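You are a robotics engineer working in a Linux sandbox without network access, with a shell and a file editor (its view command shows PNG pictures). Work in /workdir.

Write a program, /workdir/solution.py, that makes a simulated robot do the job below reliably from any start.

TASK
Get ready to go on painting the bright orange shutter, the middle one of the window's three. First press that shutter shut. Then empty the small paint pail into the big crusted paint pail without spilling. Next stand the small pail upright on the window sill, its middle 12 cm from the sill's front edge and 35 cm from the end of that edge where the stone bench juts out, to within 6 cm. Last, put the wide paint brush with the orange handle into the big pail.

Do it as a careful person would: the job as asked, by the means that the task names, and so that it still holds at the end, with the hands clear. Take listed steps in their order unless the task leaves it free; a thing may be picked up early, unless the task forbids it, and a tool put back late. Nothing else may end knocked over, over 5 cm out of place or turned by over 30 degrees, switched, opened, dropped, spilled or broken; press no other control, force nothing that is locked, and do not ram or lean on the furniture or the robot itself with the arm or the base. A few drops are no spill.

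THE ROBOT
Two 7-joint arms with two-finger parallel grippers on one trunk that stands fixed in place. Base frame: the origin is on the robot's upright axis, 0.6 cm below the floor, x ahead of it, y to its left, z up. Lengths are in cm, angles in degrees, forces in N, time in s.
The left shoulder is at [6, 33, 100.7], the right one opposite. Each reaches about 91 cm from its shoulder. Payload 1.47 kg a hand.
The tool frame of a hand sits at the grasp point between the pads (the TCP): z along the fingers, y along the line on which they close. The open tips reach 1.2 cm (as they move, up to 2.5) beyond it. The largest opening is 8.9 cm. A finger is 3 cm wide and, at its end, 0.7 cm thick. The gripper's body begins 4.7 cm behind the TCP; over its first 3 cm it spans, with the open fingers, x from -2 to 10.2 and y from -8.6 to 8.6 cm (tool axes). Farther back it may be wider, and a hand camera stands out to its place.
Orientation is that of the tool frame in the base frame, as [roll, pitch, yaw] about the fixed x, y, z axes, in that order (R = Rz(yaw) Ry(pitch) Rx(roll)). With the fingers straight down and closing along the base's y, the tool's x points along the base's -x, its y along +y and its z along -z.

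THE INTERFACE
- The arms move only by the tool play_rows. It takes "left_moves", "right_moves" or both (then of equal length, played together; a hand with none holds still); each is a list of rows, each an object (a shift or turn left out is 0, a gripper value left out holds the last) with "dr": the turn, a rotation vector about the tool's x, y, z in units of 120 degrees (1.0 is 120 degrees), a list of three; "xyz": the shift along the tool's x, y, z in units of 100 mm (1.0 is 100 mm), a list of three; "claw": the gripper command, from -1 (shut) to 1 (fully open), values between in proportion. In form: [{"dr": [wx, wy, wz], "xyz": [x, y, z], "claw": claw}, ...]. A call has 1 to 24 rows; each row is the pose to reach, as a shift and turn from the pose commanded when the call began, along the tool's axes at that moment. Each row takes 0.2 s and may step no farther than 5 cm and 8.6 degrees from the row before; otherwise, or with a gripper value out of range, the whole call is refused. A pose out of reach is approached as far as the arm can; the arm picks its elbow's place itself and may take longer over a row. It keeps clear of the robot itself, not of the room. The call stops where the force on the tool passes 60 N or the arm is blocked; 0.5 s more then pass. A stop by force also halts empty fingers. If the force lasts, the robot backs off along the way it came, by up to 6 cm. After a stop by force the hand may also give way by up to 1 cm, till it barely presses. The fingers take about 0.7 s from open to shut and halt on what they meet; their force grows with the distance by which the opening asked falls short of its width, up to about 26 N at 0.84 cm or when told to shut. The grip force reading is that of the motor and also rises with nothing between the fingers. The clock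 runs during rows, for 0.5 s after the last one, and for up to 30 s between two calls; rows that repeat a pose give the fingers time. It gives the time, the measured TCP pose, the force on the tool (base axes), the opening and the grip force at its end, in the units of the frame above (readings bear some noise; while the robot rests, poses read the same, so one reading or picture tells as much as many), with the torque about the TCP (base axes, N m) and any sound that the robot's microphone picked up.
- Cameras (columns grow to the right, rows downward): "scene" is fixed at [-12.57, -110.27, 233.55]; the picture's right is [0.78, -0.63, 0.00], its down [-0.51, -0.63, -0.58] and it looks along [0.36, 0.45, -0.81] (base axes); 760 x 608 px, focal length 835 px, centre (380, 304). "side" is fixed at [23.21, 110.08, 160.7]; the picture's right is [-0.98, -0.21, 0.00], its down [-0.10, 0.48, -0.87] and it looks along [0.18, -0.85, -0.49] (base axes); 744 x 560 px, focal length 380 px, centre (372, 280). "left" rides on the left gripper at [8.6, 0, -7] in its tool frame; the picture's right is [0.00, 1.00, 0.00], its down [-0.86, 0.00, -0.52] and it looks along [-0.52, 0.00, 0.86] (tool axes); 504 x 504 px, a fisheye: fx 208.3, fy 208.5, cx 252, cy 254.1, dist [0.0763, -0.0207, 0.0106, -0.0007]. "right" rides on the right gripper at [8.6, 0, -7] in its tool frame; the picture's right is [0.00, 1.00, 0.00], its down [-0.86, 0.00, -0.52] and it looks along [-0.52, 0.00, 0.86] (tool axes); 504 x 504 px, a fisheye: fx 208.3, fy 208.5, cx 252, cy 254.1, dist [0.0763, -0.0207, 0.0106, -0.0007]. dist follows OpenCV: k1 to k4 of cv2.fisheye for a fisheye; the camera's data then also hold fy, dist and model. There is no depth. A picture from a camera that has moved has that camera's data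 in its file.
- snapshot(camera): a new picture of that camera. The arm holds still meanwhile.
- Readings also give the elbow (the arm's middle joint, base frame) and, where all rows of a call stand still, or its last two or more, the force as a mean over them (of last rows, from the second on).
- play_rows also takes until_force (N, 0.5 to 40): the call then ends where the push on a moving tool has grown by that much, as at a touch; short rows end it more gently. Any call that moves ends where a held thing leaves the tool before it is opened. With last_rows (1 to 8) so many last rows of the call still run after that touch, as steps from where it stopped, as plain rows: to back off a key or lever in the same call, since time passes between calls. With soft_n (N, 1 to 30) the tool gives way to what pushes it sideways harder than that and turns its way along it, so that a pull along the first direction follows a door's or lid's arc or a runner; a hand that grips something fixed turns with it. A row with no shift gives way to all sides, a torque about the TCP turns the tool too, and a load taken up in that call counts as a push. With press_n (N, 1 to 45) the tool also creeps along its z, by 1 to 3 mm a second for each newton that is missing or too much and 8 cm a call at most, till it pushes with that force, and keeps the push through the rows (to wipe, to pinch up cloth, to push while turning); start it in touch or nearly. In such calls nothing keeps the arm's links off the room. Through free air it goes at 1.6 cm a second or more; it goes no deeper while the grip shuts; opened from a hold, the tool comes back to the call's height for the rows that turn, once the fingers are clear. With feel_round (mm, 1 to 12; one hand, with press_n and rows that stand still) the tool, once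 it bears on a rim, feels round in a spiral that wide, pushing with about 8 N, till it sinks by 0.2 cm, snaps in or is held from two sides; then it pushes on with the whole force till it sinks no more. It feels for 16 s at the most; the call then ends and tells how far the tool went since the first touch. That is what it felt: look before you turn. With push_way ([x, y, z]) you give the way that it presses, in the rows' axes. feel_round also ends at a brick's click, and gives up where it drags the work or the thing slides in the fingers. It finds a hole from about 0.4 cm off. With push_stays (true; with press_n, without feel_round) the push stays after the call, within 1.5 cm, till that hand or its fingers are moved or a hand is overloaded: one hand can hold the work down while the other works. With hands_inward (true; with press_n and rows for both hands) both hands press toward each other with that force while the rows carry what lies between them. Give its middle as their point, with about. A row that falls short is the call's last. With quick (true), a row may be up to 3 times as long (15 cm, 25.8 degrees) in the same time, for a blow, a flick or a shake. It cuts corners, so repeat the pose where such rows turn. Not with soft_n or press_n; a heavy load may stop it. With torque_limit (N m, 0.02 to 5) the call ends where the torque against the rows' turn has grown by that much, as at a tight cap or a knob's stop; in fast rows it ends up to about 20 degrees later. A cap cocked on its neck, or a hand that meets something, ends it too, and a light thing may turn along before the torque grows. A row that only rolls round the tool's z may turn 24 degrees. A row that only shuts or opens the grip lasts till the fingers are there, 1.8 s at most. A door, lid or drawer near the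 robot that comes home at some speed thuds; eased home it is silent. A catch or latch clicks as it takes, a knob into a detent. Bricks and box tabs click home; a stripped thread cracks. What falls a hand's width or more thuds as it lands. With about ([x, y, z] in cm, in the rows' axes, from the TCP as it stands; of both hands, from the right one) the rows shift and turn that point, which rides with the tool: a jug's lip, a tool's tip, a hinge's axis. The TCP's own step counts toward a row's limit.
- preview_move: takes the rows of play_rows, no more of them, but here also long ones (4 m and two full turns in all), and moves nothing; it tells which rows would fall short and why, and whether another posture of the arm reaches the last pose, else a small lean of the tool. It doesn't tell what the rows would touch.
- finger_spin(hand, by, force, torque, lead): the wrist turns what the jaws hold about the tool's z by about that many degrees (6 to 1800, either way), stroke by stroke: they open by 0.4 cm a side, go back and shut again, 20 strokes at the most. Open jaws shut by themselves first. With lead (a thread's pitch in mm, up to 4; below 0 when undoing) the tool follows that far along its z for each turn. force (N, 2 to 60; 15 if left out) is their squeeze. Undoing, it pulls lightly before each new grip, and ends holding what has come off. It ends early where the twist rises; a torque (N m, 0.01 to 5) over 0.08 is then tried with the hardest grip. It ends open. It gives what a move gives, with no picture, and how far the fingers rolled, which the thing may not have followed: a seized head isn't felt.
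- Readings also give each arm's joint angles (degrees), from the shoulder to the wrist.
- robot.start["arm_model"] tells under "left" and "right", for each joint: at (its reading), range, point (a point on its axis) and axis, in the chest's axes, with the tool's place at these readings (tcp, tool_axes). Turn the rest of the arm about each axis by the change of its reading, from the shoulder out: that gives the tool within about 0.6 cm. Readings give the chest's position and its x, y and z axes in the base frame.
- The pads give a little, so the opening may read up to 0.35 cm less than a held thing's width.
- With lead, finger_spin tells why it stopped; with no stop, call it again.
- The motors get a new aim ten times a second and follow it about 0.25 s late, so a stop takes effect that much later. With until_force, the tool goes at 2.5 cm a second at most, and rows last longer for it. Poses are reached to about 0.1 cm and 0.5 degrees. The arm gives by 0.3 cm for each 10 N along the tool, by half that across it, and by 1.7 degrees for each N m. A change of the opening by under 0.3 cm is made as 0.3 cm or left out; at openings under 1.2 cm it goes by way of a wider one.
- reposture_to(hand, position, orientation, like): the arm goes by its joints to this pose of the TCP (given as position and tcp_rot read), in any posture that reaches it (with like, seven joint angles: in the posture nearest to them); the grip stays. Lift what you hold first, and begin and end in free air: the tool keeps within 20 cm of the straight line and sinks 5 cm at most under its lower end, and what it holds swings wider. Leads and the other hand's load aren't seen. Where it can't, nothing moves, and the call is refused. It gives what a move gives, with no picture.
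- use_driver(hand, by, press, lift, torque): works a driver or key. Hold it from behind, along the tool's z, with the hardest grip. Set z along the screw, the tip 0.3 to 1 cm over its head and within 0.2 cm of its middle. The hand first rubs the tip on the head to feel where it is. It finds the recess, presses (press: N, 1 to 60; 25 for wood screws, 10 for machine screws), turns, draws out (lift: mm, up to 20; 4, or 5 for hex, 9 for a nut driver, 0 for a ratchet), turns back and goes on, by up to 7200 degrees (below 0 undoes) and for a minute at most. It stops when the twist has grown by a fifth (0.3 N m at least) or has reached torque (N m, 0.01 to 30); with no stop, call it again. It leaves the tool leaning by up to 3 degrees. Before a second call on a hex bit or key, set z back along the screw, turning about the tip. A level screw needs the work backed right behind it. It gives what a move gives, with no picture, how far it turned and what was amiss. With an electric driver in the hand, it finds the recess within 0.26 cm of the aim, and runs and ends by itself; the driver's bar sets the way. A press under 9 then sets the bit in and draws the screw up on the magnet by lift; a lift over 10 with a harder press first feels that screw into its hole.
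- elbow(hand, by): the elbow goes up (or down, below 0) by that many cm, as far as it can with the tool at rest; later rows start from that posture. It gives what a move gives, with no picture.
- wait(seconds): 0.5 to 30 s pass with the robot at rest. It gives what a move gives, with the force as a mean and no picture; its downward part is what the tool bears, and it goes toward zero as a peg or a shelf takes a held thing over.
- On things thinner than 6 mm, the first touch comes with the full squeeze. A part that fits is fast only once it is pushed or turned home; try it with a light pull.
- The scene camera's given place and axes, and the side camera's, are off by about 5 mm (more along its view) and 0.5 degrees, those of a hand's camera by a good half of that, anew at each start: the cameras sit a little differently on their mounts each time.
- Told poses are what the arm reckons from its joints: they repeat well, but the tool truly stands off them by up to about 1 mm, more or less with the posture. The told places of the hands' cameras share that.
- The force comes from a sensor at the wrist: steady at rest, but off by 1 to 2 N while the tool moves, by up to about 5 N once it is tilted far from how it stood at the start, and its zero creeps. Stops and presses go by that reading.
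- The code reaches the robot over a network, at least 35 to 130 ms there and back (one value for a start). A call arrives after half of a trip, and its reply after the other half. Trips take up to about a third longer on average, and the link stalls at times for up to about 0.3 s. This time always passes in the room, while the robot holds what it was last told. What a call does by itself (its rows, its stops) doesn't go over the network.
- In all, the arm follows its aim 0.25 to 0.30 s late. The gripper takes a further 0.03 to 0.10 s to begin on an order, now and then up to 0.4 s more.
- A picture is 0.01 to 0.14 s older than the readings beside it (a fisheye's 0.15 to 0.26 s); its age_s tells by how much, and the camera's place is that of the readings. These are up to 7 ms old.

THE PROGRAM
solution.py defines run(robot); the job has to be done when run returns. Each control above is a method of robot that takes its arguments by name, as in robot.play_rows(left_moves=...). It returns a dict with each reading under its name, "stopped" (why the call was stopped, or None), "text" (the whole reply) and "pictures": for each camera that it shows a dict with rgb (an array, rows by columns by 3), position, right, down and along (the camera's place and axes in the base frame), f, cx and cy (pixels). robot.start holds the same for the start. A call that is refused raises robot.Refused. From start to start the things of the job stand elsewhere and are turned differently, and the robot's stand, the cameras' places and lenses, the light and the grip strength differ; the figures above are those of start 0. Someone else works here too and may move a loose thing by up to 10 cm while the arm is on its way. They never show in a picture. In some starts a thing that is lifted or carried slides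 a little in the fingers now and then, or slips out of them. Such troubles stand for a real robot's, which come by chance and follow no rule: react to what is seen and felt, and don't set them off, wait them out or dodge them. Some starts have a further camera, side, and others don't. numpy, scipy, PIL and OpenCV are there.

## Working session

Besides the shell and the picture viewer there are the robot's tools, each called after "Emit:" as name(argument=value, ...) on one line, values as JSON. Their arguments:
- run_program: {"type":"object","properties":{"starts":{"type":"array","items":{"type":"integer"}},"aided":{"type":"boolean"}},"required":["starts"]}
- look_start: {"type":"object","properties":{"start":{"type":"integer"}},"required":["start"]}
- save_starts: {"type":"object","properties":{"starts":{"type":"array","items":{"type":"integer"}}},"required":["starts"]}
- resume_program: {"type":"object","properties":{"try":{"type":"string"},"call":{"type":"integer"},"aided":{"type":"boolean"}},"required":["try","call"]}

Start 0 reads:
time: 0.0
left_position: [32.69, 32.98, 122.94]
left_tcp_rot: [180.0, 0.0, -180.0]
left_ft_force: [0.0, 0.0, 0.0]
left_torque: [0.0, 0.0, 0.0]
left_grip_width: 8.88
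left_gripper_force: 0.0
left_joint angles: [89.5, -52.3, -32.6, 96.7, -31.9, 126.2, -132.0]
left_elbow: [8.7, 53.51, 122.1]
right_position: [23.93, -68.84, 122.93]
right_tcp_rot: [-179.9, 0.0, -179.9]
right_ft_force: [0.0, 0.0, 0.0]
right_torque: [0.0, 0.0, 0.0]
right_grip_width: 8.88
right_gripper_force: 0.1
right_joint angles: [-46.5, -6.9, -14.9, 80.0, -1.9, 106.5, 118.1]
right_elbow: [6.11, -35.0, 130.38]
chest position: [-0.01, -0.0, 100.7]
chest axes: [[1.0, 0.0, 0.0], [0.0, 1.0, 0.0], [0.0, 0.0, 1.0]]
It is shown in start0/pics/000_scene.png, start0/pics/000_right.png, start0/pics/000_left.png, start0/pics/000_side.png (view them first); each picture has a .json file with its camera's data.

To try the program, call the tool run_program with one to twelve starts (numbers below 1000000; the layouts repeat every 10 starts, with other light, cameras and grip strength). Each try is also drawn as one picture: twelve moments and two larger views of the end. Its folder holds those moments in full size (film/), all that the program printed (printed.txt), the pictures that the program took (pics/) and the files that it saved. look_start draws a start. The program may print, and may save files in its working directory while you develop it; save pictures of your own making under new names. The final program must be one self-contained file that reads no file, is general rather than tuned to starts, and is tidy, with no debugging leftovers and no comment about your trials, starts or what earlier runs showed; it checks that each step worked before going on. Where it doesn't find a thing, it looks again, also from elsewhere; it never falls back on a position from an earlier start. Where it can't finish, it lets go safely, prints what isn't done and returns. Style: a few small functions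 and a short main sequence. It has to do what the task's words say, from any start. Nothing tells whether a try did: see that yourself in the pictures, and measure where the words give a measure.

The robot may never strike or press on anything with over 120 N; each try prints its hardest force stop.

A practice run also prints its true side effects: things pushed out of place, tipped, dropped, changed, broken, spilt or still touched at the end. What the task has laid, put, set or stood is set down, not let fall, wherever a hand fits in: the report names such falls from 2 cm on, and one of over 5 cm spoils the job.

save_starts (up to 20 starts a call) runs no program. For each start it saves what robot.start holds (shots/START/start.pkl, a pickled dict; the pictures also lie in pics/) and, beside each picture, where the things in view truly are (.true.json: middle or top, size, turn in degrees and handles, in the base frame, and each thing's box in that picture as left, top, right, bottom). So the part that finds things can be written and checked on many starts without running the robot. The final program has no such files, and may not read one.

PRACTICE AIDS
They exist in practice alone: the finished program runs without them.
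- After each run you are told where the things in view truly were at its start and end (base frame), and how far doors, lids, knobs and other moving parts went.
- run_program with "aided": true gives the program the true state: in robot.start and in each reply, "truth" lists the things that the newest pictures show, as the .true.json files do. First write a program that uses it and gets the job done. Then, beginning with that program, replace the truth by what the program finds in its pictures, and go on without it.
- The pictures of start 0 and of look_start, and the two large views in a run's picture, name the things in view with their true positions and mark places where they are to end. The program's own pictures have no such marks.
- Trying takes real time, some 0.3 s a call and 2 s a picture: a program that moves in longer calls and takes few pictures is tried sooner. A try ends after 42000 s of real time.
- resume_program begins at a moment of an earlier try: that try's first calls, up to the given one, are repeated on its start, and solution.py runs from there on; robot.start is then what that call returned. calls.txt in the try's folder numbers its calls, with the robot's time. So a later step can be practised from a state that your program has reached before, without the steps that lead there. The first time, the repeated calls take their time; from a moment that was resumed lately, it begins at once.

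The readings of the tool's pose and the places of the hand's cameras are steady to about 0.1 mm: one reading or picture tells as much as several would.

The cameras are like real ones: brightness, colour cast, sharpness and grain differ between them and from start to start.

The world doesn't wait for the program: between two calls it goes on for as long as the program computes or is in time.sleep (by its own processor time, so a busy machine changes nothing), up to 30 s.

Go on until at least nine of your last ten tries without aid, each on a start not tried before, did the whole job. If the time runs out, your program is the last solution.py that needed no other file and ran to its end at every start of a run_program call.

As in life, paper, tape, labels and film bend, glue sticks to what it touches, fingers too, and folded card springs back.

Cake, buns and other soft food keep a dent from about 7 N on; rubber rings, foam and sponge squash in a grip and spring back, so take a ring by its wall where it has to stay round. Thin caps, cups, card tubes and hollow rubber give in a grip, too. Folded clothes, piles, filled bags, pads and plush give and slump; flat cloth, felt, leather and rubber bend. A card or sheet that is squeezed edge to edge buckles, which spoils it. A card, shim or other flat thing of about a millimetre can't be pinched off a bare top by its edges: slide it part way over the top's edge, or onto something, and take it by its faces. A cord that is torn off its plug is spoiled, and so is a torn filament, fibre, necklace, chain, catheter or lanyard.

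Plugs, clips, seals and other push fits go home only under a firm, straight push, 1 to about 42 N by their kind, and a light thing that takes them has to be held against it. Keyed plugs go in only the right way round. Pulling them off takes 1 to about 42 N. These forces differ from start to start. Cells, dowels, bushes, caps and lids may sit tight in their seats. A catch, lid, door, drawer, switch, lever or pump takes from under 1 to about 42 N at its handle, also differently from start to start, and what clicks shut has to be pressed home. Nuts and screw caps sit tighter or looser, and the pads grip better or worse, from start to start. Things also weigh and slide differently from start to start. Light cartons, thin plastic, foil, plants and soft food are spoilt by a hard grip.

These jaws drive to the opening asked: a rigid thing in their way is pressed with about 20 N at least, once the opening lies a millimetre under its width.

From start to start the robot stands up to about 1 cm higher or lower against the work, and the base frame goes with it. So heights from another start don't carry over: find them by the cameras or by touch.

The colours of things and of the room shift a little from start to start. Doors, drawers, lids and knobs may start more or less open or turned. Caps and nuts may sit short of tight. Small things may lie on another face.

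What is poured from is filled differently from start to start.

```bash
cd /workdir; ls -laR . | head -50; cat start0/pics/*.json; nproc; free -g; python3 -c "import cv2, scipy, numpy; print(cv2.__version__, scipy.__version__, numpy.__version__)"
```

```text
.:
total 16
drwxr-xr-x  4 agent agent 4096 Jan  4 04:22 .
drwxr-xr-x 22 root  root  4096 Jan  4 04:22 ..
drwxr-xr-x  2 agent agent 4096 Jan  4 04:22 pics
drwxr-xr-x  3 agent agent 4096 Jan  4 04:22 start0

./pics:
total 8
drwxr-xr-x 2 agent agent 4096 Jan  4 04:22 .
drwxr-xr-x 4 agent agent 4096 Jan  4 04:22 ..

./start0:
total 12
drwxr-xr-x 3 agent agent 4096 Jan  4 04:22 .
drwxr-xr-x 4 agent agent 4096 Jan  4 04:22 ..
drwxr-xr-x 2 agent agent 4096 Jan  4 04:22 pics

./start0/pics:
total 2004
drwxr-xr-x 2 agent agent   4096 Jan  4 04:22 .
drwxr-xr-x 3 agent agent   4096 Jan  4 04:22 ..
-rw-r--r-- 1 agent agent    270 Jan  1  1970 000_left.json
-rw-r--r-- 1 agent agent 386078 Jan  1  1970 000_left.png
-rw-r--r-- 1 agent agent    271 Jan  1  1970 000_right.json
-rw-r--r-- 1 agent agent 334443 Jan  1  1970 000_right.png
-rw-r--r-- 1 agent agent    198 Jan  1  1970 000_scene.json
-rw-r--r-- 1 agent agent 768835 Jan  1  1970 000_scene.png
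-rw-r--r-- 1 agent agent    197 Jan  1  1970 000_side.json
-rw-r--r-- 1 agent agent 531989 Jan  1  1970 000_side.png
{"position": [24.08, 32.91, 129.95], "right": [0.0021, 1.0, -0.0003], "down": [0.857, -0.0016, 0.5152], "along": [0.5152, -0.0013, -0.857], "f": 208.3, "cx": 252.0, "cy": 254.1, "fy": 208.5, "dist": [0.0763, -0.0207, 0.0106, -0.0007], "model": "fisheye", "age_s": 0.193}{"position": [15.29, -68.9, 129.85], "right": [0.0005, 1.0, -0.0022], "down": [0.8568, 0.0007, 0.5157], "along": [0.5157, -0.0021, -0.8568], "f": 208.3, "cx": 252.0, "cy": 254.1, "fy": 208.5, "dist": [0.0763, -0.0207, 0.0106, -0.0007], "model": "fisheye", "age_s": 0.227}{"position": [-12.57, -110.27, 233.55], "right": [0.7798, -0.626, 0.0], "down": [-0.5094, -0.6345, -0.5812], "along": [0.3639, 0.4532, -0.8137], "f": 835.2, "cx": 380.0, "cy": 304.0, "age_s": 0.029}{"position": [23.21, 110.08, 160.7], "right": [-0.9777, -0.2099, 0.0], "down": [-0.1022, 0.4762, -0.8734], "along": [0.1833, -0.8539, -0.4871], "f": 380.0, "cx": 372.0, "cy": 280.0, "age_s": 0.026}2
               total        used        free      shared  buff/cache   available
Mem:               3           0           3           0           0           3
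Swap:              0           0           0
4.12.0 1.16.1 2.3.5
```

View /workdir/start0/pics/000_scene.png

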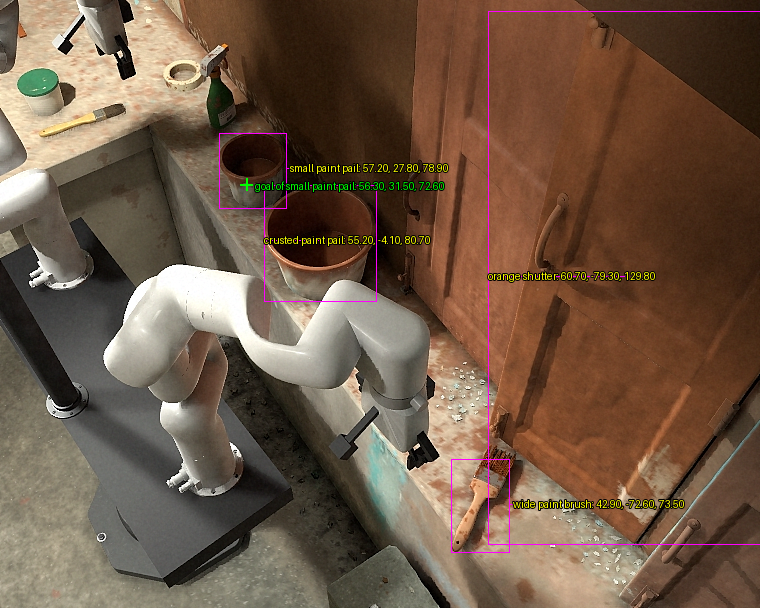

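View /workdir/start0/pics/000_side.png

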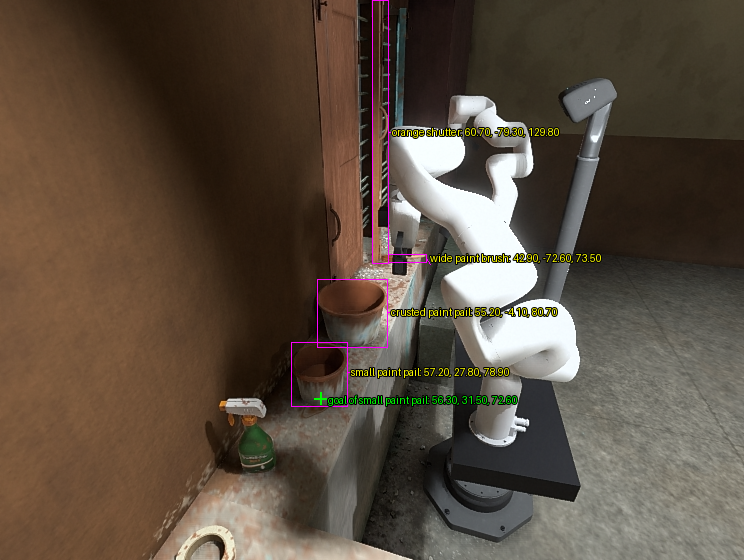

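View /workdir/start0/pics/000_left.png

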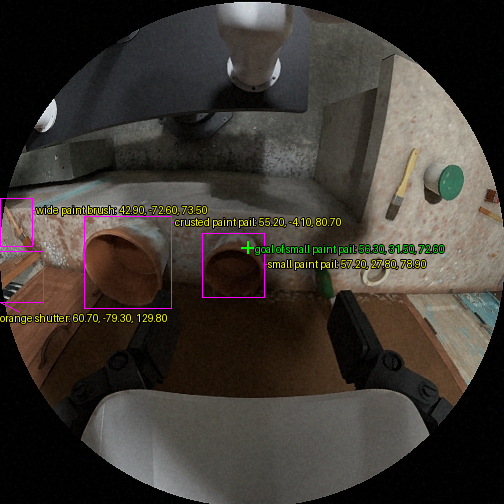

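View /workdir/start0/pics/000_right.png

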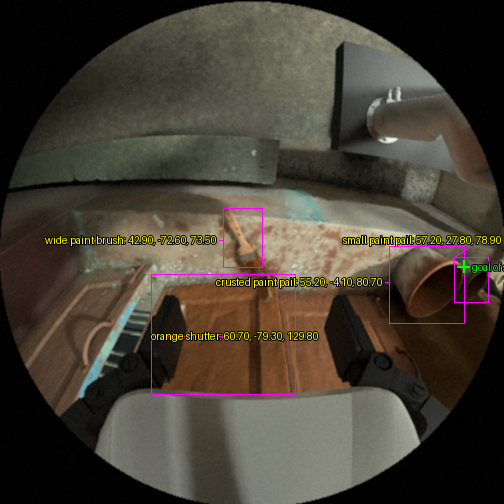

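Emit:
save_starts(starts=[0,1,2,3,4,5,6,7,8,9,10,11,12,13,14,15,16,17,18,19])

```text
shots/0: start.pkl, pics/000_scene.true.json, pics/000_right.true.json, pics/000_left.true.json, pics/000_side.true.json
shots/1: start.pkl, pics/000_scene.true.json, pics/000_right.true.json, pics/000_left.true.json, pics/000_side.true.json
shots/2: start.pkl, pics/000_scene.true.json, pics/000_right.true.json, pics/000_left.true.json, pics/000_side.true.json
shots/3: start.pkl, pics/000_scene.true.json, pics/000_right.true.json, pics/000_left.true.json, pics/000_side.true.json
shots/4: start.pkl, pics/000_scene.true.json, pics/000_right.true.json, pics/000_left.true.json
shots/5: start.pkl, pics/000_scene.true.json, pics/000_right.true.json, pics/000_left.true.json, pics/000_side.true.json
shots/6: start.pkl, pics/000_scene.true.json, pics/000_right.true.json, pics/000_left.true.json, pics/000_side.true.json
shots/7: start.pkl, pics/000_scene.true.json, pics/000_right.true.json, pics/000_left.true.json, pics/000_side.true.json
shots/8: start.pkl, pics/000_scene.true.json, pics/000_right.true.json, pics/000_left.true.json, pics/000_side.true.json
shots/9: start.pkl, pics/000_scene.true.json, pics/000_right.true.json, pics/000_left.true.json, pics/000_side.true.json
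shots/10: start.pkl, pics/000_scene.true.json, pics/000_right.true.json, pics/000_left.true.json, pics/000_side.true.json
shots/11: start.pkl, pics/000_scene.true.json, pics/000_right.true.json, pics/000_left.true.json, pics/000_side.true.json
shots/12: start.pkl, pics/000_scene.true.json, pics/000_right.true.json, pics/000_left.true.json, pics/000_side.true.json
shots/13: start.pkl, pics/000_scene.true.json, pics/000_right.true.json, pics/000_left.true.json, pics/000_side.true.json
shots/14: start.pkl, pics/000_scene.true.json, pics/000_right.true.json, pics/000_left.true.json, pics/000_side.true.json
shots/15: start.pkl, pics/000_scene.true.json, pics/000_right.true.json, pics/000_left.true.json, pics/000_side.true.json
shots/16: start.pkl, pics/000_scene.true.json, pics/000_right.true.json, pics/000_left.true.json, pics/000_side.true.json
shots/17: start.pkl, pics/000_scene.true.json, pics/000_right.true.json, pics/000_left.true.json, pics/000_side.true.json
shots/18: start.pkl, pics/000_scene.true.json, pics/000_right.true.json, pics/000_left.true.json, pics/000_side.true.json
shots/19: start.pkl, pics/000_scene.true.json, pics/000_right.true.json, pics/000_left.true.json, pics/000_side.true.json
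```

```bash
cd /workdir; ls shots/0 shots/0/pics; for c in scene left right side; do cat shots/0/pics/000_$c.true.json; echo; done; python3 -c "
import pickle
d=pickle.load(open('shots/0/start.pkl','rb'))
for k,v in d.items():
    if k=='pictures':
        for c,p in v.items(): print(c,{a:(b.shape if a=='rgb' else b) for a,b in p.items()})
    else: print(k,':',v)
"
```

```text
shots/0:
pics
start.pkl

shots/0/pics:
000_left.json
000_left.png
000_left.true.json
000_right.json
000_right.png
000_right.true.json
000_scene.json
000_scene.png
000_scene.true.json
000_side.json
000_side.png
000_side.true.json
{"time_s": 0.0, "things": [{"name": "orange shutter", "centre": [60.7, -79.3, 129.8], "handles": [[53.7, -65.0, 140.1]], "moves": "turns", "axis": [0.0, 0.0, 1.0], "pivot": [62.0, -97.6, 120.6], "now": 13.0, "shut_open": [0.0, 100.0], "box": [488, 11, 760, 544]}, {"name": "small paint pail", "centre": [57.2, 27.8, 78.9], "size": [16.7, 16.7, 12.5], "yaw": 40.0, "tilt": 0, "foot_top_z": [72.6, 85.2], "box": [219, 133, 286, 208]}, {"name": "crusted paint pail", "centre": [55.2, -4.1, 80.7], "size": [25.7, 25.7, 16.0], "yaw": 85.0, "tilt": 0, "foot_top_z": [72.6, 88.7], "box": [264, 185, 376, 301]}, {"name": "wide window sill", "top": [58.0, 34.4, 72.6], "size": [52.0, 23.0], "yaw": -94.0}, {"name": "wide paint brush", "centre": [42.9, -72.6, 73.5], "size": [19.8, 6.2, 1.7], "yaw": 24.0, "tilt": 0, "foot_top_z": [72.6, 74.3], "box": [451, 459, 509, 552]}]}
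{"time_s": 0.0, "things": [{"name": "orange shutter", "centre": [60.7, -79.3, 129.8], "handles": [[53.7, -65.0, 140.1]], "moves": "turns", "axis": [0.0, 0.0, 1.0], "pivot": [62.0, -97.6, 120.6], "now": 13.0, "shut_open": [0.0, 100.0], "box": [-4, 251, 43, 302]}, {"name": "small paint pail", "centre": [57.2, 27.8, 78.9], "size": [16.7, 16.7, 12.5], "yaw": 40.0, "tilt": 0, "foot_top_z": [72.6, 85.2], "box": [202, 233, 264, 297]}, {"name": "crusted paint pail", "centre": [55.2, -4.1, 80.7], "size": [25.7, 25.7, 16.0], "yaw": 85.0, "tilt": 0, "foot_top_z": [72.6, 88.7], "box": [84, 216, 171, 308]}, {"name": "wide window sill", "top": [58.0, 34.4, 72.6], "size": [52.0, 23.0], "yaw": -94.0}, {"name": "wide paint brush", "centre": [42.9, -72.6, 73.5], "size": [19.8, 6.2, 1.7], "yaw": 24.0, "tilt": 0, "foot_top_z": [72.6, 74.3], "box": [0, 198, 32, 246]}]}
{"time_s": 0.0, "things": [{"name": "orange shutter", "centre": [60.7, -79.3, 129.8], "handles": [[53.7, -65.0, 140.1]], "moves": "turns", "axis": [0.0, 0.0, 1.0], "pivot": [62.0, -97.6, 120.6], "now": 13.0, "shut_open": [0.0, 100.0], "box": [151, 274, 295, 394]}, {"name": "small paint pail", "centre": [57.2, 27.8, 78.9], "size": [16.7, 16.7, 12.5], "yaw": 40.0, "tilt": 0, "foot_top_z": [72.6, 85.2], "box": [454, 257, 488, 302]}, {"name": "crusted paint pail", "centre": [55.2, -4.1, 80.7], "size": [25.7, 25.7, 16.0], "yaw": 85.0, "tilt": 0, "foot_top_z": [72.6, 88.7], "box": [389, 246, 464, 323]}, {"name": "wide window sill", "top": [58.0, 34.4, 72.6], "size": [52.0, 23.0], "yaw": -94.0}, {"name": "wide paint brush", "centre": [42.9, -72.6, 73.5], "size": [19.8, 6.2, 1.7], "yaw": 24.0, "tilt": 0, "foot_top_z": [72.6, 74.3], "box": [223, 208, 262, 267]}]}
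{"time_s": 0.0, "things": [{"name": "orange shutter", "centre": [60.7, -79.3, 129.8], "handles": [[53.7, -65.0, 140.1]], "moves": "turns", "axis": [0.0, 0.0, 1.0], "pivot": [62.0, -97.6, 120.6], "now": 13.0, "shut_open": [0.0, 100.0], "box": [372, 0, 388, 263]}, {"name": "small paint pail", "centre": [57.2, 27.8, 78.9], "size": [16.7, 16.7, 12.5], "yaw": 40.0, "tilt": 0, "foot_top_z": [72.6, 85.2], "box": [291, 342, 347, 406]}, {"name": "crusted paint pail", "centre": [55.2, -4.1, 80.7], "size": [25.7, 25.7, 16.0], "yaw": 85.0, "tilt": 0, "foot_top_z": [72.6, 88.7], "box": [317, 279, 387, 347]}, {"name": "wide window sill", "top": [58.0, 34.4, 72.6], "size": [52.0, 23.0], "yaw": -94.0}, {"name": "wide paint brush", "centre": [42.9, -72.6, 73.5], "size": [19.8, 6.2, 1.7], "yaw": 24.0, "tilt": 0, "foot_top_z": [72.6, 74.3], "box": [388, 254, 426, 262]}]}
stopped : None
text : time: 0.0
left_position: [32.69, 32.98, 122.94]
left_tcp_rot: [180.0, 0.0, -180.0]
left_ft_force: [0.0, 0.0, 0.0]
left_torque: [0.0, 0.0, 0.0]
left_grip_width: 8.88
left_gripper_force: 0.0
left_joint angles: [89.5, -52.3, -32.6, 96.7, -31.9, 126.2, -132.0]
left_elbow: [8.7, 53.51, 122.1]
right_position: [23.93, -68.84, 122.93]
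right_tcp_rot: [-179.9, 0.0, -179.9]
right_ft_force: [0.0, 0.0, 0.0]
right_torque: [0.0, 0.0, 0.0]
right_grip_width: 8.88
right_gripper_force: 0.1
right_joint angles: [-46.5, -6.9, -14.9, 80.0, -1.9, 106.5, 118.1]
right_elbow: [6.11, -35.0, 130.38]
chest position: [-0.01, -0.0, 100.7]
chest axes: [[1.0, 0.0, 0.0], [0.0, 1.0, 0.0], [0.0, 0.0, 1.0]]
time : 0.0
left_position : [32.69, 32.98, 122.94]
left_tcp_rot : [180.0, 0.0, -180.0]
left_ft_force : [0.0, 0.0, 0.0]
left_torque : [0.0, 0.0, 0.0]
left_grip_width : 8.88
left_gripper_force : 0.0
left_joint angles : [89.5, -52.3, -32.6, 96.7, -31.9, 126.2, -132.0]
left_elbow : [8.7, 53.51, 122.1]
right_position : [23.93, -68.84, 122.93]
right_tcp_rot : [-179.9, 0.0, -179.9]
right_ft_force : [0.0, 0.0, 0.0]
right_torque : [0.0, 0.0, 0.0]
right_grip_width : 8.88
right_gripper_force : 0.1
right_joint angles : [-46.5, -6.9, -14.9, 80.0, -1.9, 106.5, 118.1]
right_elbow : [6.11, -35.0, 130.38]
chest position : [-0.01, -0.0, 100.7]
chest axes : [[1.0, 0.0, 0.0], [0.0, 1.0, 0.0], [0.0, 0.0, 1.0]]
scene {'position': array([ -12.57, -110.27,  233.55]), 'right': array([ 0.7798, -0.626 ,  0.    ]), 'down': array([-0.5094, -0.6345, -0.5812]), 'along': array([ 0.3639,  0.4532, -0.8137]), 'f': 835.2, 'cx': 380.0, 'cy': 304.0, 'age_s': 0.029, 'rgb': (608, 760, 3)}
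right {'position': array([ 15.29, -68.9 , 129.85]), 'right': array([ 5.0e-04,  1.0e+00, -2.2e-03]), 'down': array([8.568e-01, 7.000e-04, 5.157e-01]), 'along': array([ 0.5157, -0.0021, -0.8568]), 'f': 208.3, 'cx': 252.0, 'cy': 254.1, 'fy': 208.5, 'dist': array([ 0.0763, -0.0207,  0.0106, -0.0007]), 'model': 'fisheye', 'age_s': 0.227, 'rgb': (504, 504, 3)}
left {'position': array([ 24.08,  32.91, 129.95]), 'right': array([ 2.1e-03,  1.0e+00, -3.0e-04]), 'down': array([ 0.857 , -0.0016,  0.5152]), 'along': array([ 0.5152, -0.0013, -0.857 ]), 'f': 208.3, 'cx': 252.0, 'cy': 254.1, 'fy': 208.5, 'dist': array([ 0.0763, -0.0207,  0.0106, -0.0007]), 'model': 'fisheye', 'age_s': 0.193, 'rgb': (504, 504, 3)}
side {'position': array([ 23.21, 110.08, 160.7 ]), 'right': array([-0.9777, -0.2099,  0.    ]), 'down': array([-0.1022,  0.4762, -0.8734]), 'along': array([ 0.1833, -0.8539, -0.4871]), 'f': 380.0, 'cx': 372.0, 'cy': 280.0, 'age_s': 0.026, 'rgb': (560, 744, 3)}
arm_model : {'left': {'at': [89.53, -52.33, -32.63, 96.73, -31.93, 126.24, -132.03], 'range': [[-175.0, 175.0], [-116.0, 118.0], [-175.0, 175.0], [-3.0, 181.0], [-175.0, 175.0], [-95.0, 178.0], [-175.0, 175.0]], 'point': [[6.0, 33.0, 0.0], [6.0, 33.0, 0.0], [5.81, 56.19, 17.91], [8.66, 53.51, 21.41], [27.61, 38.6, 46.94], [27.61, 38.6, 46.94], [32.7, 32.97, 37.23]], 'axis': [[0.0, 0.0, -1.0], [1.0, 0.0082, 0.0], [0.0065, -0.7915, -0.6112], [0.8395, 0.3364, -0.4268], [-0.5404, 0.5996, -0.5903], [0.7428, 0.6696, 0.0001], [0.0006, -0.0008, 1.0]], 'slides': [False, False, False, False, False, False, False], 'tcp': [32.69, 32.98, 22.25], 'tool_axes': [[-1.0, 0.0, 0.0006], [0.0, 1.0, 0.0008], [-0.0006, 0.0008, -1.0]]}, 'right': {'at': [-46.51, -6.87, -14.85, 80.04, -1.87, 106.55, 118.11], 'range': [[-175.0, 175.0], [-116.0, 118.0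], [-175.0, 175.0], [-3.0, 181.0], [-175.0, 175.0], [-95.0, 178.0], [-175.0, 175.0]], 'point': [[6.0, -33.0, 0.0], [6.0, -33.0, 0.0], [3.59, -30.46, 29.09], [6.08, -35.04, 29.7], [20.33, -62.13, 46.9], [20.33, -62.13, 46.9], [23.92, -68.84, 37.21]], 'axis': [[0.0, 0.0, 1.0], [0.7255, 0.6882, 0.0], [-0.0824, 0.0868, 0.9928], [0.8764, 0.4806, 0.0307], [0.4531, -0.8445, 0.2856], [0.8813, 0.4726, -0.0005], [-0.0001, -0.0009, -1.0]], 'slides': [False, False, False, False, False, False, False], 'tcp': [23.92, -68.85, 22.23], 'tool_axes': [[-1.0, -0.0017, 0.0001], [-0.0017, 1.0, -0.0009], [-0.0001, -0.0009, -1.0]]}}
```

```bash
cd /workdir; cat > tab.py <<'E'
import pickle, json, sys, glob, numpy as np
for s in sorted(int(x.split('/')[1]) for x in glob.glob('shots/*')):
    d=pickle.load(open(f'shots/{s}/start.pkl','rb'))
    T={}
    for c in d['pictures']:
        for t in json.load(open(f'shots/{s}/pics/000_{c}.true.json'))['things']: T[t['name']]=t
    print(s,'L',d['left_position'],d['left_tcp_rot'],'R',d['right_position'],d['right_tcp_rot'], d['chest position'])
    for c in ('scene','side'):
        if c in d['pictures']:
            p=d['pictures'][c]; print('    ',c,p['position'],p['along'],p['f'],p['rgb'].shape)
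    for n,t in T.items():
        print('    ',{k:v for k,v in t.items() if k not in('box','moves','axis','shut_open')})
E
python3 tab.py | head -100
```

```text
0 L [32.69, 32.98, 122.94] [180.0, 0.0, -180.0] R [23.93, -68.84, 122.93] [-179.9, 0.0, -179.9] [-0.01, -0.0, 100.7]
     scene [ -12.57 -110.27  233.55] [ 0.3639  0.4532 -0.8137] 835.2 (608, 760, 3)
     side [ 23.21 110.08 160.7 ] [ 0.1833 -0.8539 -0.4871] 380.0 (560, 744, 3)
     {'name': 'orange shutter', 'centre': [60.7, -79.3, 129.8], 'handles': [[53.7, -65.0, 140.1]], 'pivot': [62.0, -97.6, 120.6], 'now': 13.0}
     {'name': 'small paint pail', 'centre': [57.2, 27.8, 78.9], 'size': [16.7, 16.7, 12.5], 'yaw': 40.0, 'tilt': 0, 'foot_top_z': [72.6, 85.2]}
     {'name': 'crusted paint pail', 'centre': [55.2, -4.1, 80.7], 'size': [25.7, 25.7, 16.0], 'yaw': 85.0, 'tilt': 0, 'foot_top_z': [72.6, 88.7]}
     {'name': 'wide window sill', 'top': [58.0, 34.4, 72.6], 'size': [52.0, 23.0], 'yaw': -94.0}
     {'name': 'wide paint brush', 'centre': [42.9, -72.6, 73.5], 'size': [19.8, 6.2, 1.7], 'yaw': 24.0, 'tilt': 0, 'foot_top_z': [72.6, 74.3]}
1 L [32.68, 32.98, 122.89] [179.8, -0.2, 179.9] R [31.94, -63.44, 122.96] [180.0, -0.1, -179.8] [0.02, 0.0, 100.7]
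     scene [  25.04 -102.12  189.85] [ 0.3593  0.6295 -0.6889] 559.2 (608, 760, 3)
     side [ 60.78 129.06 141.87] [-0.0364 -0.9284 -0.3698] 401.1 (560, 744, 3)
     {'name': 'orange shutter', 'centre': [82.2, -65.8, 130.2], 'handles': [[73.5, -52.4, 140.5]], 'pivot': [85.6, -83.8, 121.0], 'now': 13.0}
     {'name': 'small paint pail', 'centre': [66.7, 41.8, 79.3], 'size': [16.7, 16.7, 12.5], 'yaw': 65.0, 'tilt': 0, 'foot_top_z': [73.0, 85.5]}
     {'name': 'crusted paint pail', 'centre': [68.9, 6.2, 81.0], 'size': [25.7, 25.7, 16.0], 'yaw': -79.0, 'tilt': 0, 'foot_top_z': [73.0, 89.0]}
     {'name': 'wide window sill', 'top': [65.8, 46.8, 73.0], 'size': [52.0, 23.0], 'yaw': -88.0}
     {'name': 'wide paint brush', 'centre': [63.6, -61.3, 73.8], 'size': [19.8, 6.2, 1.7], 'yaw': 30.0, 'tilt': 0, 'foot_top_z': [72.9, 74.7]}
2 L [32.7, 33.02, 122.97] [180.0, 0.0, -179.9] R [24.91, -68.3, 122.94] [-179.9, 0.0, 180.0] [0.0, 0.0, 100.7]
     scene [  10.79 -134.18  215.35] [ 0.2541  0.6307 -0.7332] 832.6 (608, 760, 3)
     side [ 40.49 118.06 151.17] [-0.001  -0.898  -0.4401] 384.2 (560, 744, 3)
     {'name': 'orange shutter', 'centre': [67.3, -74.2, 128.9], 'handles': [[58.6, -60.9, 139.1]], 'pivot': [70.7, -92.3, 119.6], 'now': 13.0}
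     {'name': 'small paint pail', 'centre': [57.0, 25.0, 77.9], 'size': [16.7, 16.7, 12.5], 'yaw': 81.0, 'tilt': 0, 'foot_top_z': [71.6, 84.2]}
     {'name': 'crusted paint pail', 'centre': [51.5, -4.6, 79.7], 'size': [25.7, 25.7, 16.0], 'yaw': -87.0, 'tilt': 0, 'foot_top_z': [71.6, 87.7]}
     {'name': 'wide window sill', 'top': [50.7, 38.3, 71.6], 'size': [52.0, 23.0], 'yaw': -87.0}
     {'name': 'wide paint brush', 'centre': [48.7, -69.8, 72.5], 'size': [19.8, 6.2, 1.7], 'yaw': 31.0, 'tilt': 0, 'foot_top_z': [71.6, 73.4]}
3 L [32.74, 33.07, 122.95] [-180.0, -0.1, -179.7] R [32.71, -33.0, 122.98] [180.0, 0.1, 179.9] [0.02, -0.0, 100.71]
     scene [-45.46 -48.5  199.9 ] [ 0.7203  0.1764 -0.6708] 615.5 (608, 760, 3)
     side [ 19.76 106.09 161.22] [ 0.2005 -0.8433 -0.4987] 377.3 (560, 744, 3)
     {'name': 'orange shutter', 'centre': [59.4, -81.9, 128.5], 'handles': [[52.2, -67.6, 138.8]], 'pivot': [60.9, -100.2, 119.3], 'now': 13.0}
     {'name': 'small paint pail', 'centre': [58.7, 20.3, 77.6], 'size': [16.7, 16.7, 12.5], 'yaw': 155.0, 'tilt': 0, 'foot_top_z': [71.3, 83.8]}
     {'name': 'crusted paint pail', 'centre': [50.7, -15.4, 79.3], 'size': [25.7, 25.7, 16.0], 'yaw': -12.0, 'tilt': 0, 'foot_top_z': [71.3, 87.4]}
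     {'name': 'wide window sill', 'top': [55.3, 31.8, 71.3], 'size': [52.0, 23.0], 'yaw': -94.0}
     {'name': 'wide paint brush', 'centre': [41.5, -75.4, 72.1], 'size': [19.8, 6.2, 1.7], 'yaw': 24.0, 'tilt': 0, 'foot_top_z': [71.3, 73.0]}
     {'name': 'dull red shutter', 'centre': [66.3, -39.9, 128.4], 'handles': [[62.5, -25.3, 106.3]], 'pivot': [63.4, -62.3, 119.3], 'now': 0.0}
4 L [32.72, 33.06, 123.01] [180.0, 0.2, -179.9] R [32.68, -33.05, 122.99] [-180.0, 0.1, 179.9] [0.0, -0.01, 100.69]
     scene [ -1.83  -0.79 150.7 ] [ 0.7081 -0.0669 -0.7029] 341.5 (608, 760, 3)
     {'name': 'orange shutter', 'centre': [46.6, -55.3, 128.3], 'handles': [[40.0, -40.8, 138.5]], 'pivot': [47.2, -73.6, 119.0], 'now': 13.0}
     {'name': 'small paint pail', 'centre': [45.3, 45.1, 77.3], 'size': [16.7, 16.7, 12.5], 'yaw': 93.0, 'tilt': 0, 'foot_top_z': [71.0, 83.6]}
     {'name': 'crusted paint pail', 'centre': [41.4, 9.2, 79.1], 'size': [25.7, 25.7, 16.0], 'yaw': 30.0, 'tilt': 0, 'foot_top_z': [71.0, 87.1]}
     {'name': 'wide window sill', 'top': [47.4, 58.4, 71.0], 'size': [52.0, 23.0], 'yaw': -96.0}
     {'name': 'wide paint brush', 'centre': [28.9, -48.0, 71.9], 'size': [19.8, 6.2, 1.7], 'yaw': 22.0, 'tilt': 0, 'foot_top_z': [71.0, 72.8]}
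     {'name': 'dull red shutter', 'centre': [55.3, -13.7, 128.1], 'handles': [[52.1, 1.1, 106.0]], 'pivot': [51.3, -35.9, 119.0], 'now': 0.0}
5 L [32.68, 33.0, 122.95] [-180.0, 0.0, 180.0] R [27.17, -67.04, 123.01] [-179.8, 0.0, 180.0] [-0.0, -0.03, 100.7]
     scene [-38.49 -50.81 202.36] [ 0.6985  0.2449 -0.6724] 678.8 (608, 760, 3)
     side [ 14.68 116.82 153.18] [ 0.2424 -0.8567 -0.4554] 383.0 (560, 744, 3)
     {'name': 'orange shutter', 'centre': [71.9, -69.6, 128.2], 'handles': [[62.6, -56.7, 138.5]], 'pivot': [76.2, -87.5, 119.0], 'now': 13.0}
     {'name': 'small paint pail', 'centre': [56.0, 30.2, 77.3], 'size': [16.7, 16.7, 12.5], 'yaw': 142.0, 'tilt': 0, 'foot_top_z': [71.0, 83.5]}
     {'name': 'crusted paint pail', 'centre': [55.3, -5.0, 79.0], 'size': [25.7, 25.7, 16.0], 'yaw': -175.0, 'tilt': 0, 'foot_top_z': [71.0, 87.1]}
     {'name': 'wide window sill', 'top': [50.3, 42.0, 71.0], 'size': [52.0, 23.0], 'yaw': -85.0}
     {'name': 'wide paint brush', 'centre': [53.2, -66.0, 71.8], 'size': [19.8, 6.2, 1.7], 'yaw': 33.0, 'tilt': 0, 'foot_top_z': [71.0, 72.7]}
6 L [32.71, 33.01, 122.96] [180.0, 0.1, 180.0] R [32.79, -62.79, 122.93] [180.0, 0.0, -180.0] [-0.0, 0.01, 100.7]
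     scene [  14.18 -107.76  231.86] [ 0.1784  0.5485 -0.8169] 835.2 (608, 760, 3)
     side [ 29.2  131.62 152.85] [ 0.0304 -0.8909 -0.4531] 381.5 (560, 744, 3)
     {'name': 'orange shutter', 'centre': [60.7, -59.6, 128.5], 'handles': [[51.8, -46.4, 138.8]], 'pivot': [64.5, -77.6, 119.3], 'now': 13.0}
     {'name': 'small paint pail', 'centre': [38.7, 39.6, 77.5], 'size': [16.7, 16.7, 12.5], 'yaw': 52.0, 'tilt': 0, 'foot_top_z': [71.3, 83.8]}
     {'name': 'crusted paint pail', 'centre': [46.1, 12.0, 79.3], 'size': [25.7, 25.7, 16.0], 'yaw': -178.0, 'tilt': 0, 'foot_top_z': [71.3, 87.3]}
     {'name': 'wide window sill', 'top': [42.4, 52.7, 71.3], 'size': [52.0, 23.0], 'yaw': -87.0}
     {'name': 'wide paint brush', 'centre': [42.1, -55.4, 72.1], 'size': [19.8, 6.2, 1.7], 'yaw': 31.0, 'tilt': 0, 'foot_top_z': [71.2, 73.0]}
7 L [32.65, 33.02, 123.0] [179.9, 0.2, 179.9] R [28.51, -66.11, 122.95] [-180.0, 0.0, -179.9] [0.0, 0.01, 100.7]
     scene [-15.52 -46.42 221.64] [ 0.5416  0.2401 -0.8056] 640.9 (608, 760, 3)
     side [ 16.8  148.6  178.96] [ 0.1868 -0.8629 -0.4696] 497.8 (560, 744, 3)
     {'name': 'orange shutter', 'centre': [74.8, -67.3, 130.0], 'handles': [[65.5, -54.3, 140.3]], 'pivot': [79.1, -85.1, 120.8], 'now': 13.0}
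     {'name': 'small paint pail', 'centre': [59.5, 32.8, 79.1], 'size': [16.7, 16.7, 12.5], 'yaw': 127.0, 'tilt': 0, 'foot_top_z': [72.8, 85.4]}
     {'name': 'crusted paint pail', 'centre': [53.6, -4.5, 80.9], 'size': [25.7, 25.7, 16.0], 'yaw': 1.0, 'tilt': 0, 'foot_top_z': [72.8, 88.9]}
     {'name': 'wide window sill', 'top': [53.1, 44.3, 72.8], 'size': [52.0, 23.0], 'yaw': -85.0}
     {'name': 'wide paint brush', 'centre': [56.0, -63.7, 73.7], 'size': [19.8, 6.2, 1.7], 'yaw': 33.0, 'tilt': 0, 'foot_top_z': [72.8, 74.5]}
8 L [32.7, 33.02, 122.96] [180.0, 0.0, -180.0] R [32.7, -33.02, 122.94] [180.0, 0.0, -180.0] [0.01, -0.01, 100.69]
     scene [  -7.26 -105.64  229.05] [ 0.2673  0.5283 -0.8059] 835.2 (608, 760, 3)
     side [ 49.22 130.24 155.93] [-0.1348 -0.8727 -0.4693] 378.9 (560, 744, 3)
     {'name': 'orange shutter', 'centre': [46.8, -62.3, 128.8], 'handles': [[40.0, -47.9, 139.1]], 'pivot': [47.6, -80.7, 119.6], 'now': 13.0}
     {'name': 'small paint pail', 'centre': [45.2, 44.2, 77.9], 'size': [16.7, 16.7, 12.5], 'yaw': -6.0, 'tilt': 0, 'foot_top_z': [71.6, 84.1]}
     {'name': 'crusted paint pail', 'centre': [39.9, 12.5, 79.6], 'size': [25.7, 25.7, 16.0], 'yaw': -101.0, 'tilt': 0, 'foot_top_z': [71.6, 87.6]}
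     {'name': 'wide window sill', 'top': [46.5, 51.4, 71.6], 'size': [52.0, 23.0], 'yaw': -96.0}
     {'name': 'wide paint brush', 'centre': [29.0, -55.3, 72.4], 'size': [19.8, 6.2, 1.7], 'yaw': 22.0, 'tilt': 0, 'foot_top_z': [71.5, 73.3]}
     {'name': 'dull red shutter', 'centre': [55.1, -20.6, 128.7], 'handles': [[51.7, -5.9, 106.6]], 'pivot': [51.3, -42.9, 119.6], 'now': 0.0}
9 L [32.71, 33.02, 122.94] [-180.0, 0.0, 180.0] R [32.69, -33.03, 122.9] [179.9, -0.1, 179.9] [-0.0, 0.0, 100.71]
     scene [-22.58 -55.85 218.91] [ 0.5056  0.2027 -0.8386] 614.0 (608, 760, 3)
     side [ -17.85 -122.74  139.89] [ 0.6501  0.7214 -0.2387] 396.8 (560, 744, 3)
     {'name': 'orange shutter', 'centre': [60.6, -81.1, 129.5], 'handles': [[52.6, -67.4, 139.8]], 'pivot': [63.2, -99.3, 120.3], 'now': 13.0}
     {'name': 'small paint pail', 'centre': [54.8, 22.1, 78.5], 'size': [16.7, 16.7, 12.5], 'yaw': 85.0, 'tilt': 0, 'foot_top_z': [72.3, 84.8]}
     {'name': 'crusted paint pail', 'centre': [51.1, -7.1, 80.3], 'size': [25.7, 25.7, 16.0], 'yaw': -143.0, 'tilt': 0, 'foot_top_z': [72.3, 88.3]}
     {'name': 'wide window sill', 'top': [49.4, 32.0, 72.3], 'size': [52.0, 23.0], 'yaw': -90.0}
     {'name': 'wide paint brush', 'centre': [42.3, -75.8, 73.1], 'size': [19.8, 6.2, 1.7], 'yaw': 28.0, 'tilt': 0, 'foot_top_z': [72.2, 74.0]}
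     {'name': 'dull red shutter', 'centre': [64.9, -38.8, 129.3], 'handles': [[60.1, -24.5, 107.3]], 'pivot': [63.3, -61.3, 120.3], 'now': 0.0}
10 L [32.7, 32.97, 122.96] [-180.0, 0.0, 180.0] R [23.9, -68.79, 122.93] [180.0, 0.0, -179.9] [0.01, -0.01, 100.71]
     scene [-23.35 -40.65 221.95] [ 0.5447  0.1201 -0.83  ] 636.3 (608, 760, 3)
     side [ 39.12 109.4  168.38] [ 0.0763 -0.8404 -0.5366] 368.0 (560, 744, 3)
     {'name': 'orange shutter', 'centre': [60.7, -79.3, 129.8], 'handles': [[53.7, -65.0, 140.1]], 'pivot': [62.0, -97.6, 120.6], 'now': 13.0}
     {'name': 'small paint pail', 'centre': [57.2, 27.8, 78.9], 'size': [16.7, 16.7, 12.5], 'yaw': 40.0, 'tilt': 0, 'foot_top_z': [72.6, 85.2]}
     {'name': 'crusted paint pail', 'centre': [55.2, -4.1, 80.7], 'size': [25.7, 25.7, 16.0], 'yaw': 85.0, 'tilt': 0, 'foot_top_z': [72.6, 88.7]}
     {'name': 'wide window sill', 'top': [58.0, 34.4, 72.6], 'size': [52.0, 23.0], 'yaw': -94.0}
     {'name': 'wide paint brush', 'centre': [42.9, -72.6, 73.5], 'size': [19.8, 6.2, 1.7], 'yaw': 24.0, 'tilt': 0, 'foot_top_z': [72.6, 74.3]}
11 L [32.69, 33.0, 122.97] [-180.0, 0.0, -180.0] R [31.95, -63.51, 122.96] [180.0, 0.0, -180.0] [0.0, 0.01, 100.71]
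     scene [ -8.09  94.   183.  ] [ 0.5062 -0.6437 -0.574 ] 438.0 (608, 760, 3)
     side [ 48.46 128.5  143.9 ] [ 0.0863 -0.9188 -0.3851] 397.8 (560, 744, 3)
     {'name': 'orange shutter', 'centre': [82.2, -65.8, 130.2], 'handles': [[73.5, -52.4, 140.5]], 'pivot': [85.6, -83.8, 121.0], 'now': 13.0}
     {'name': 'small paint pail', 'centre': [66.7, 41.8, 79.3], 'size': [16.7, 16.7, 12.5], 'yaw': 65.0, 'tilt': 0, 'foot_top_z': [73.0, 85.5]}
     {'name': 'crusted paint pail', 'centre': [68.9, 6.2, 81.0], 'size': [25.7, 25.7, 16.0], 'yaw': -79.0, 'tilt': 0, 'foot_top_z': [73.0, 89.0]}
     {'name': 'wide window sill', 'top': [65.8, 46.8, 73.0], 'size': [52.0, 23.0], 'yaw': -88.0}
     {'name': 'wide paint brush', 'centre': [63.6, -61.3, 73.8], 'size': [19.8, 6.2, 1.7], 'yaw': 30.0, 'tilt': 0, 'foot_top_z': [72.9, 74.7]}
12 L [32.68, 32.95, 122.93] [179.9, -0.4, 180.0] R [24.87, -68.32, 122.97] [-180.0, 0.0, 180.0] [-0.0, -0.0, 100.71]Exception ignored on flushing sys.stdout:
BrokenPipeError: [Errno 32] Broken pipe
```

```bash
cd /workdir; mkdir -p v; python3 -c "
from PIL import Image
for name,ss in (('a',range(0,4)),('b',range(4,8)),('c',range(8,12))):
    W=Image.new('RGB',(1520,1216))
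    for i,s in enumerate(ss):
        im=Image.open(f'shots/{s}/pics/000_scene.png'); W.paste(im,((i%2)*760,(i//2)*608))
    W.save(f'v/scene_{name}.png')
"
```

```text
(no output)
```

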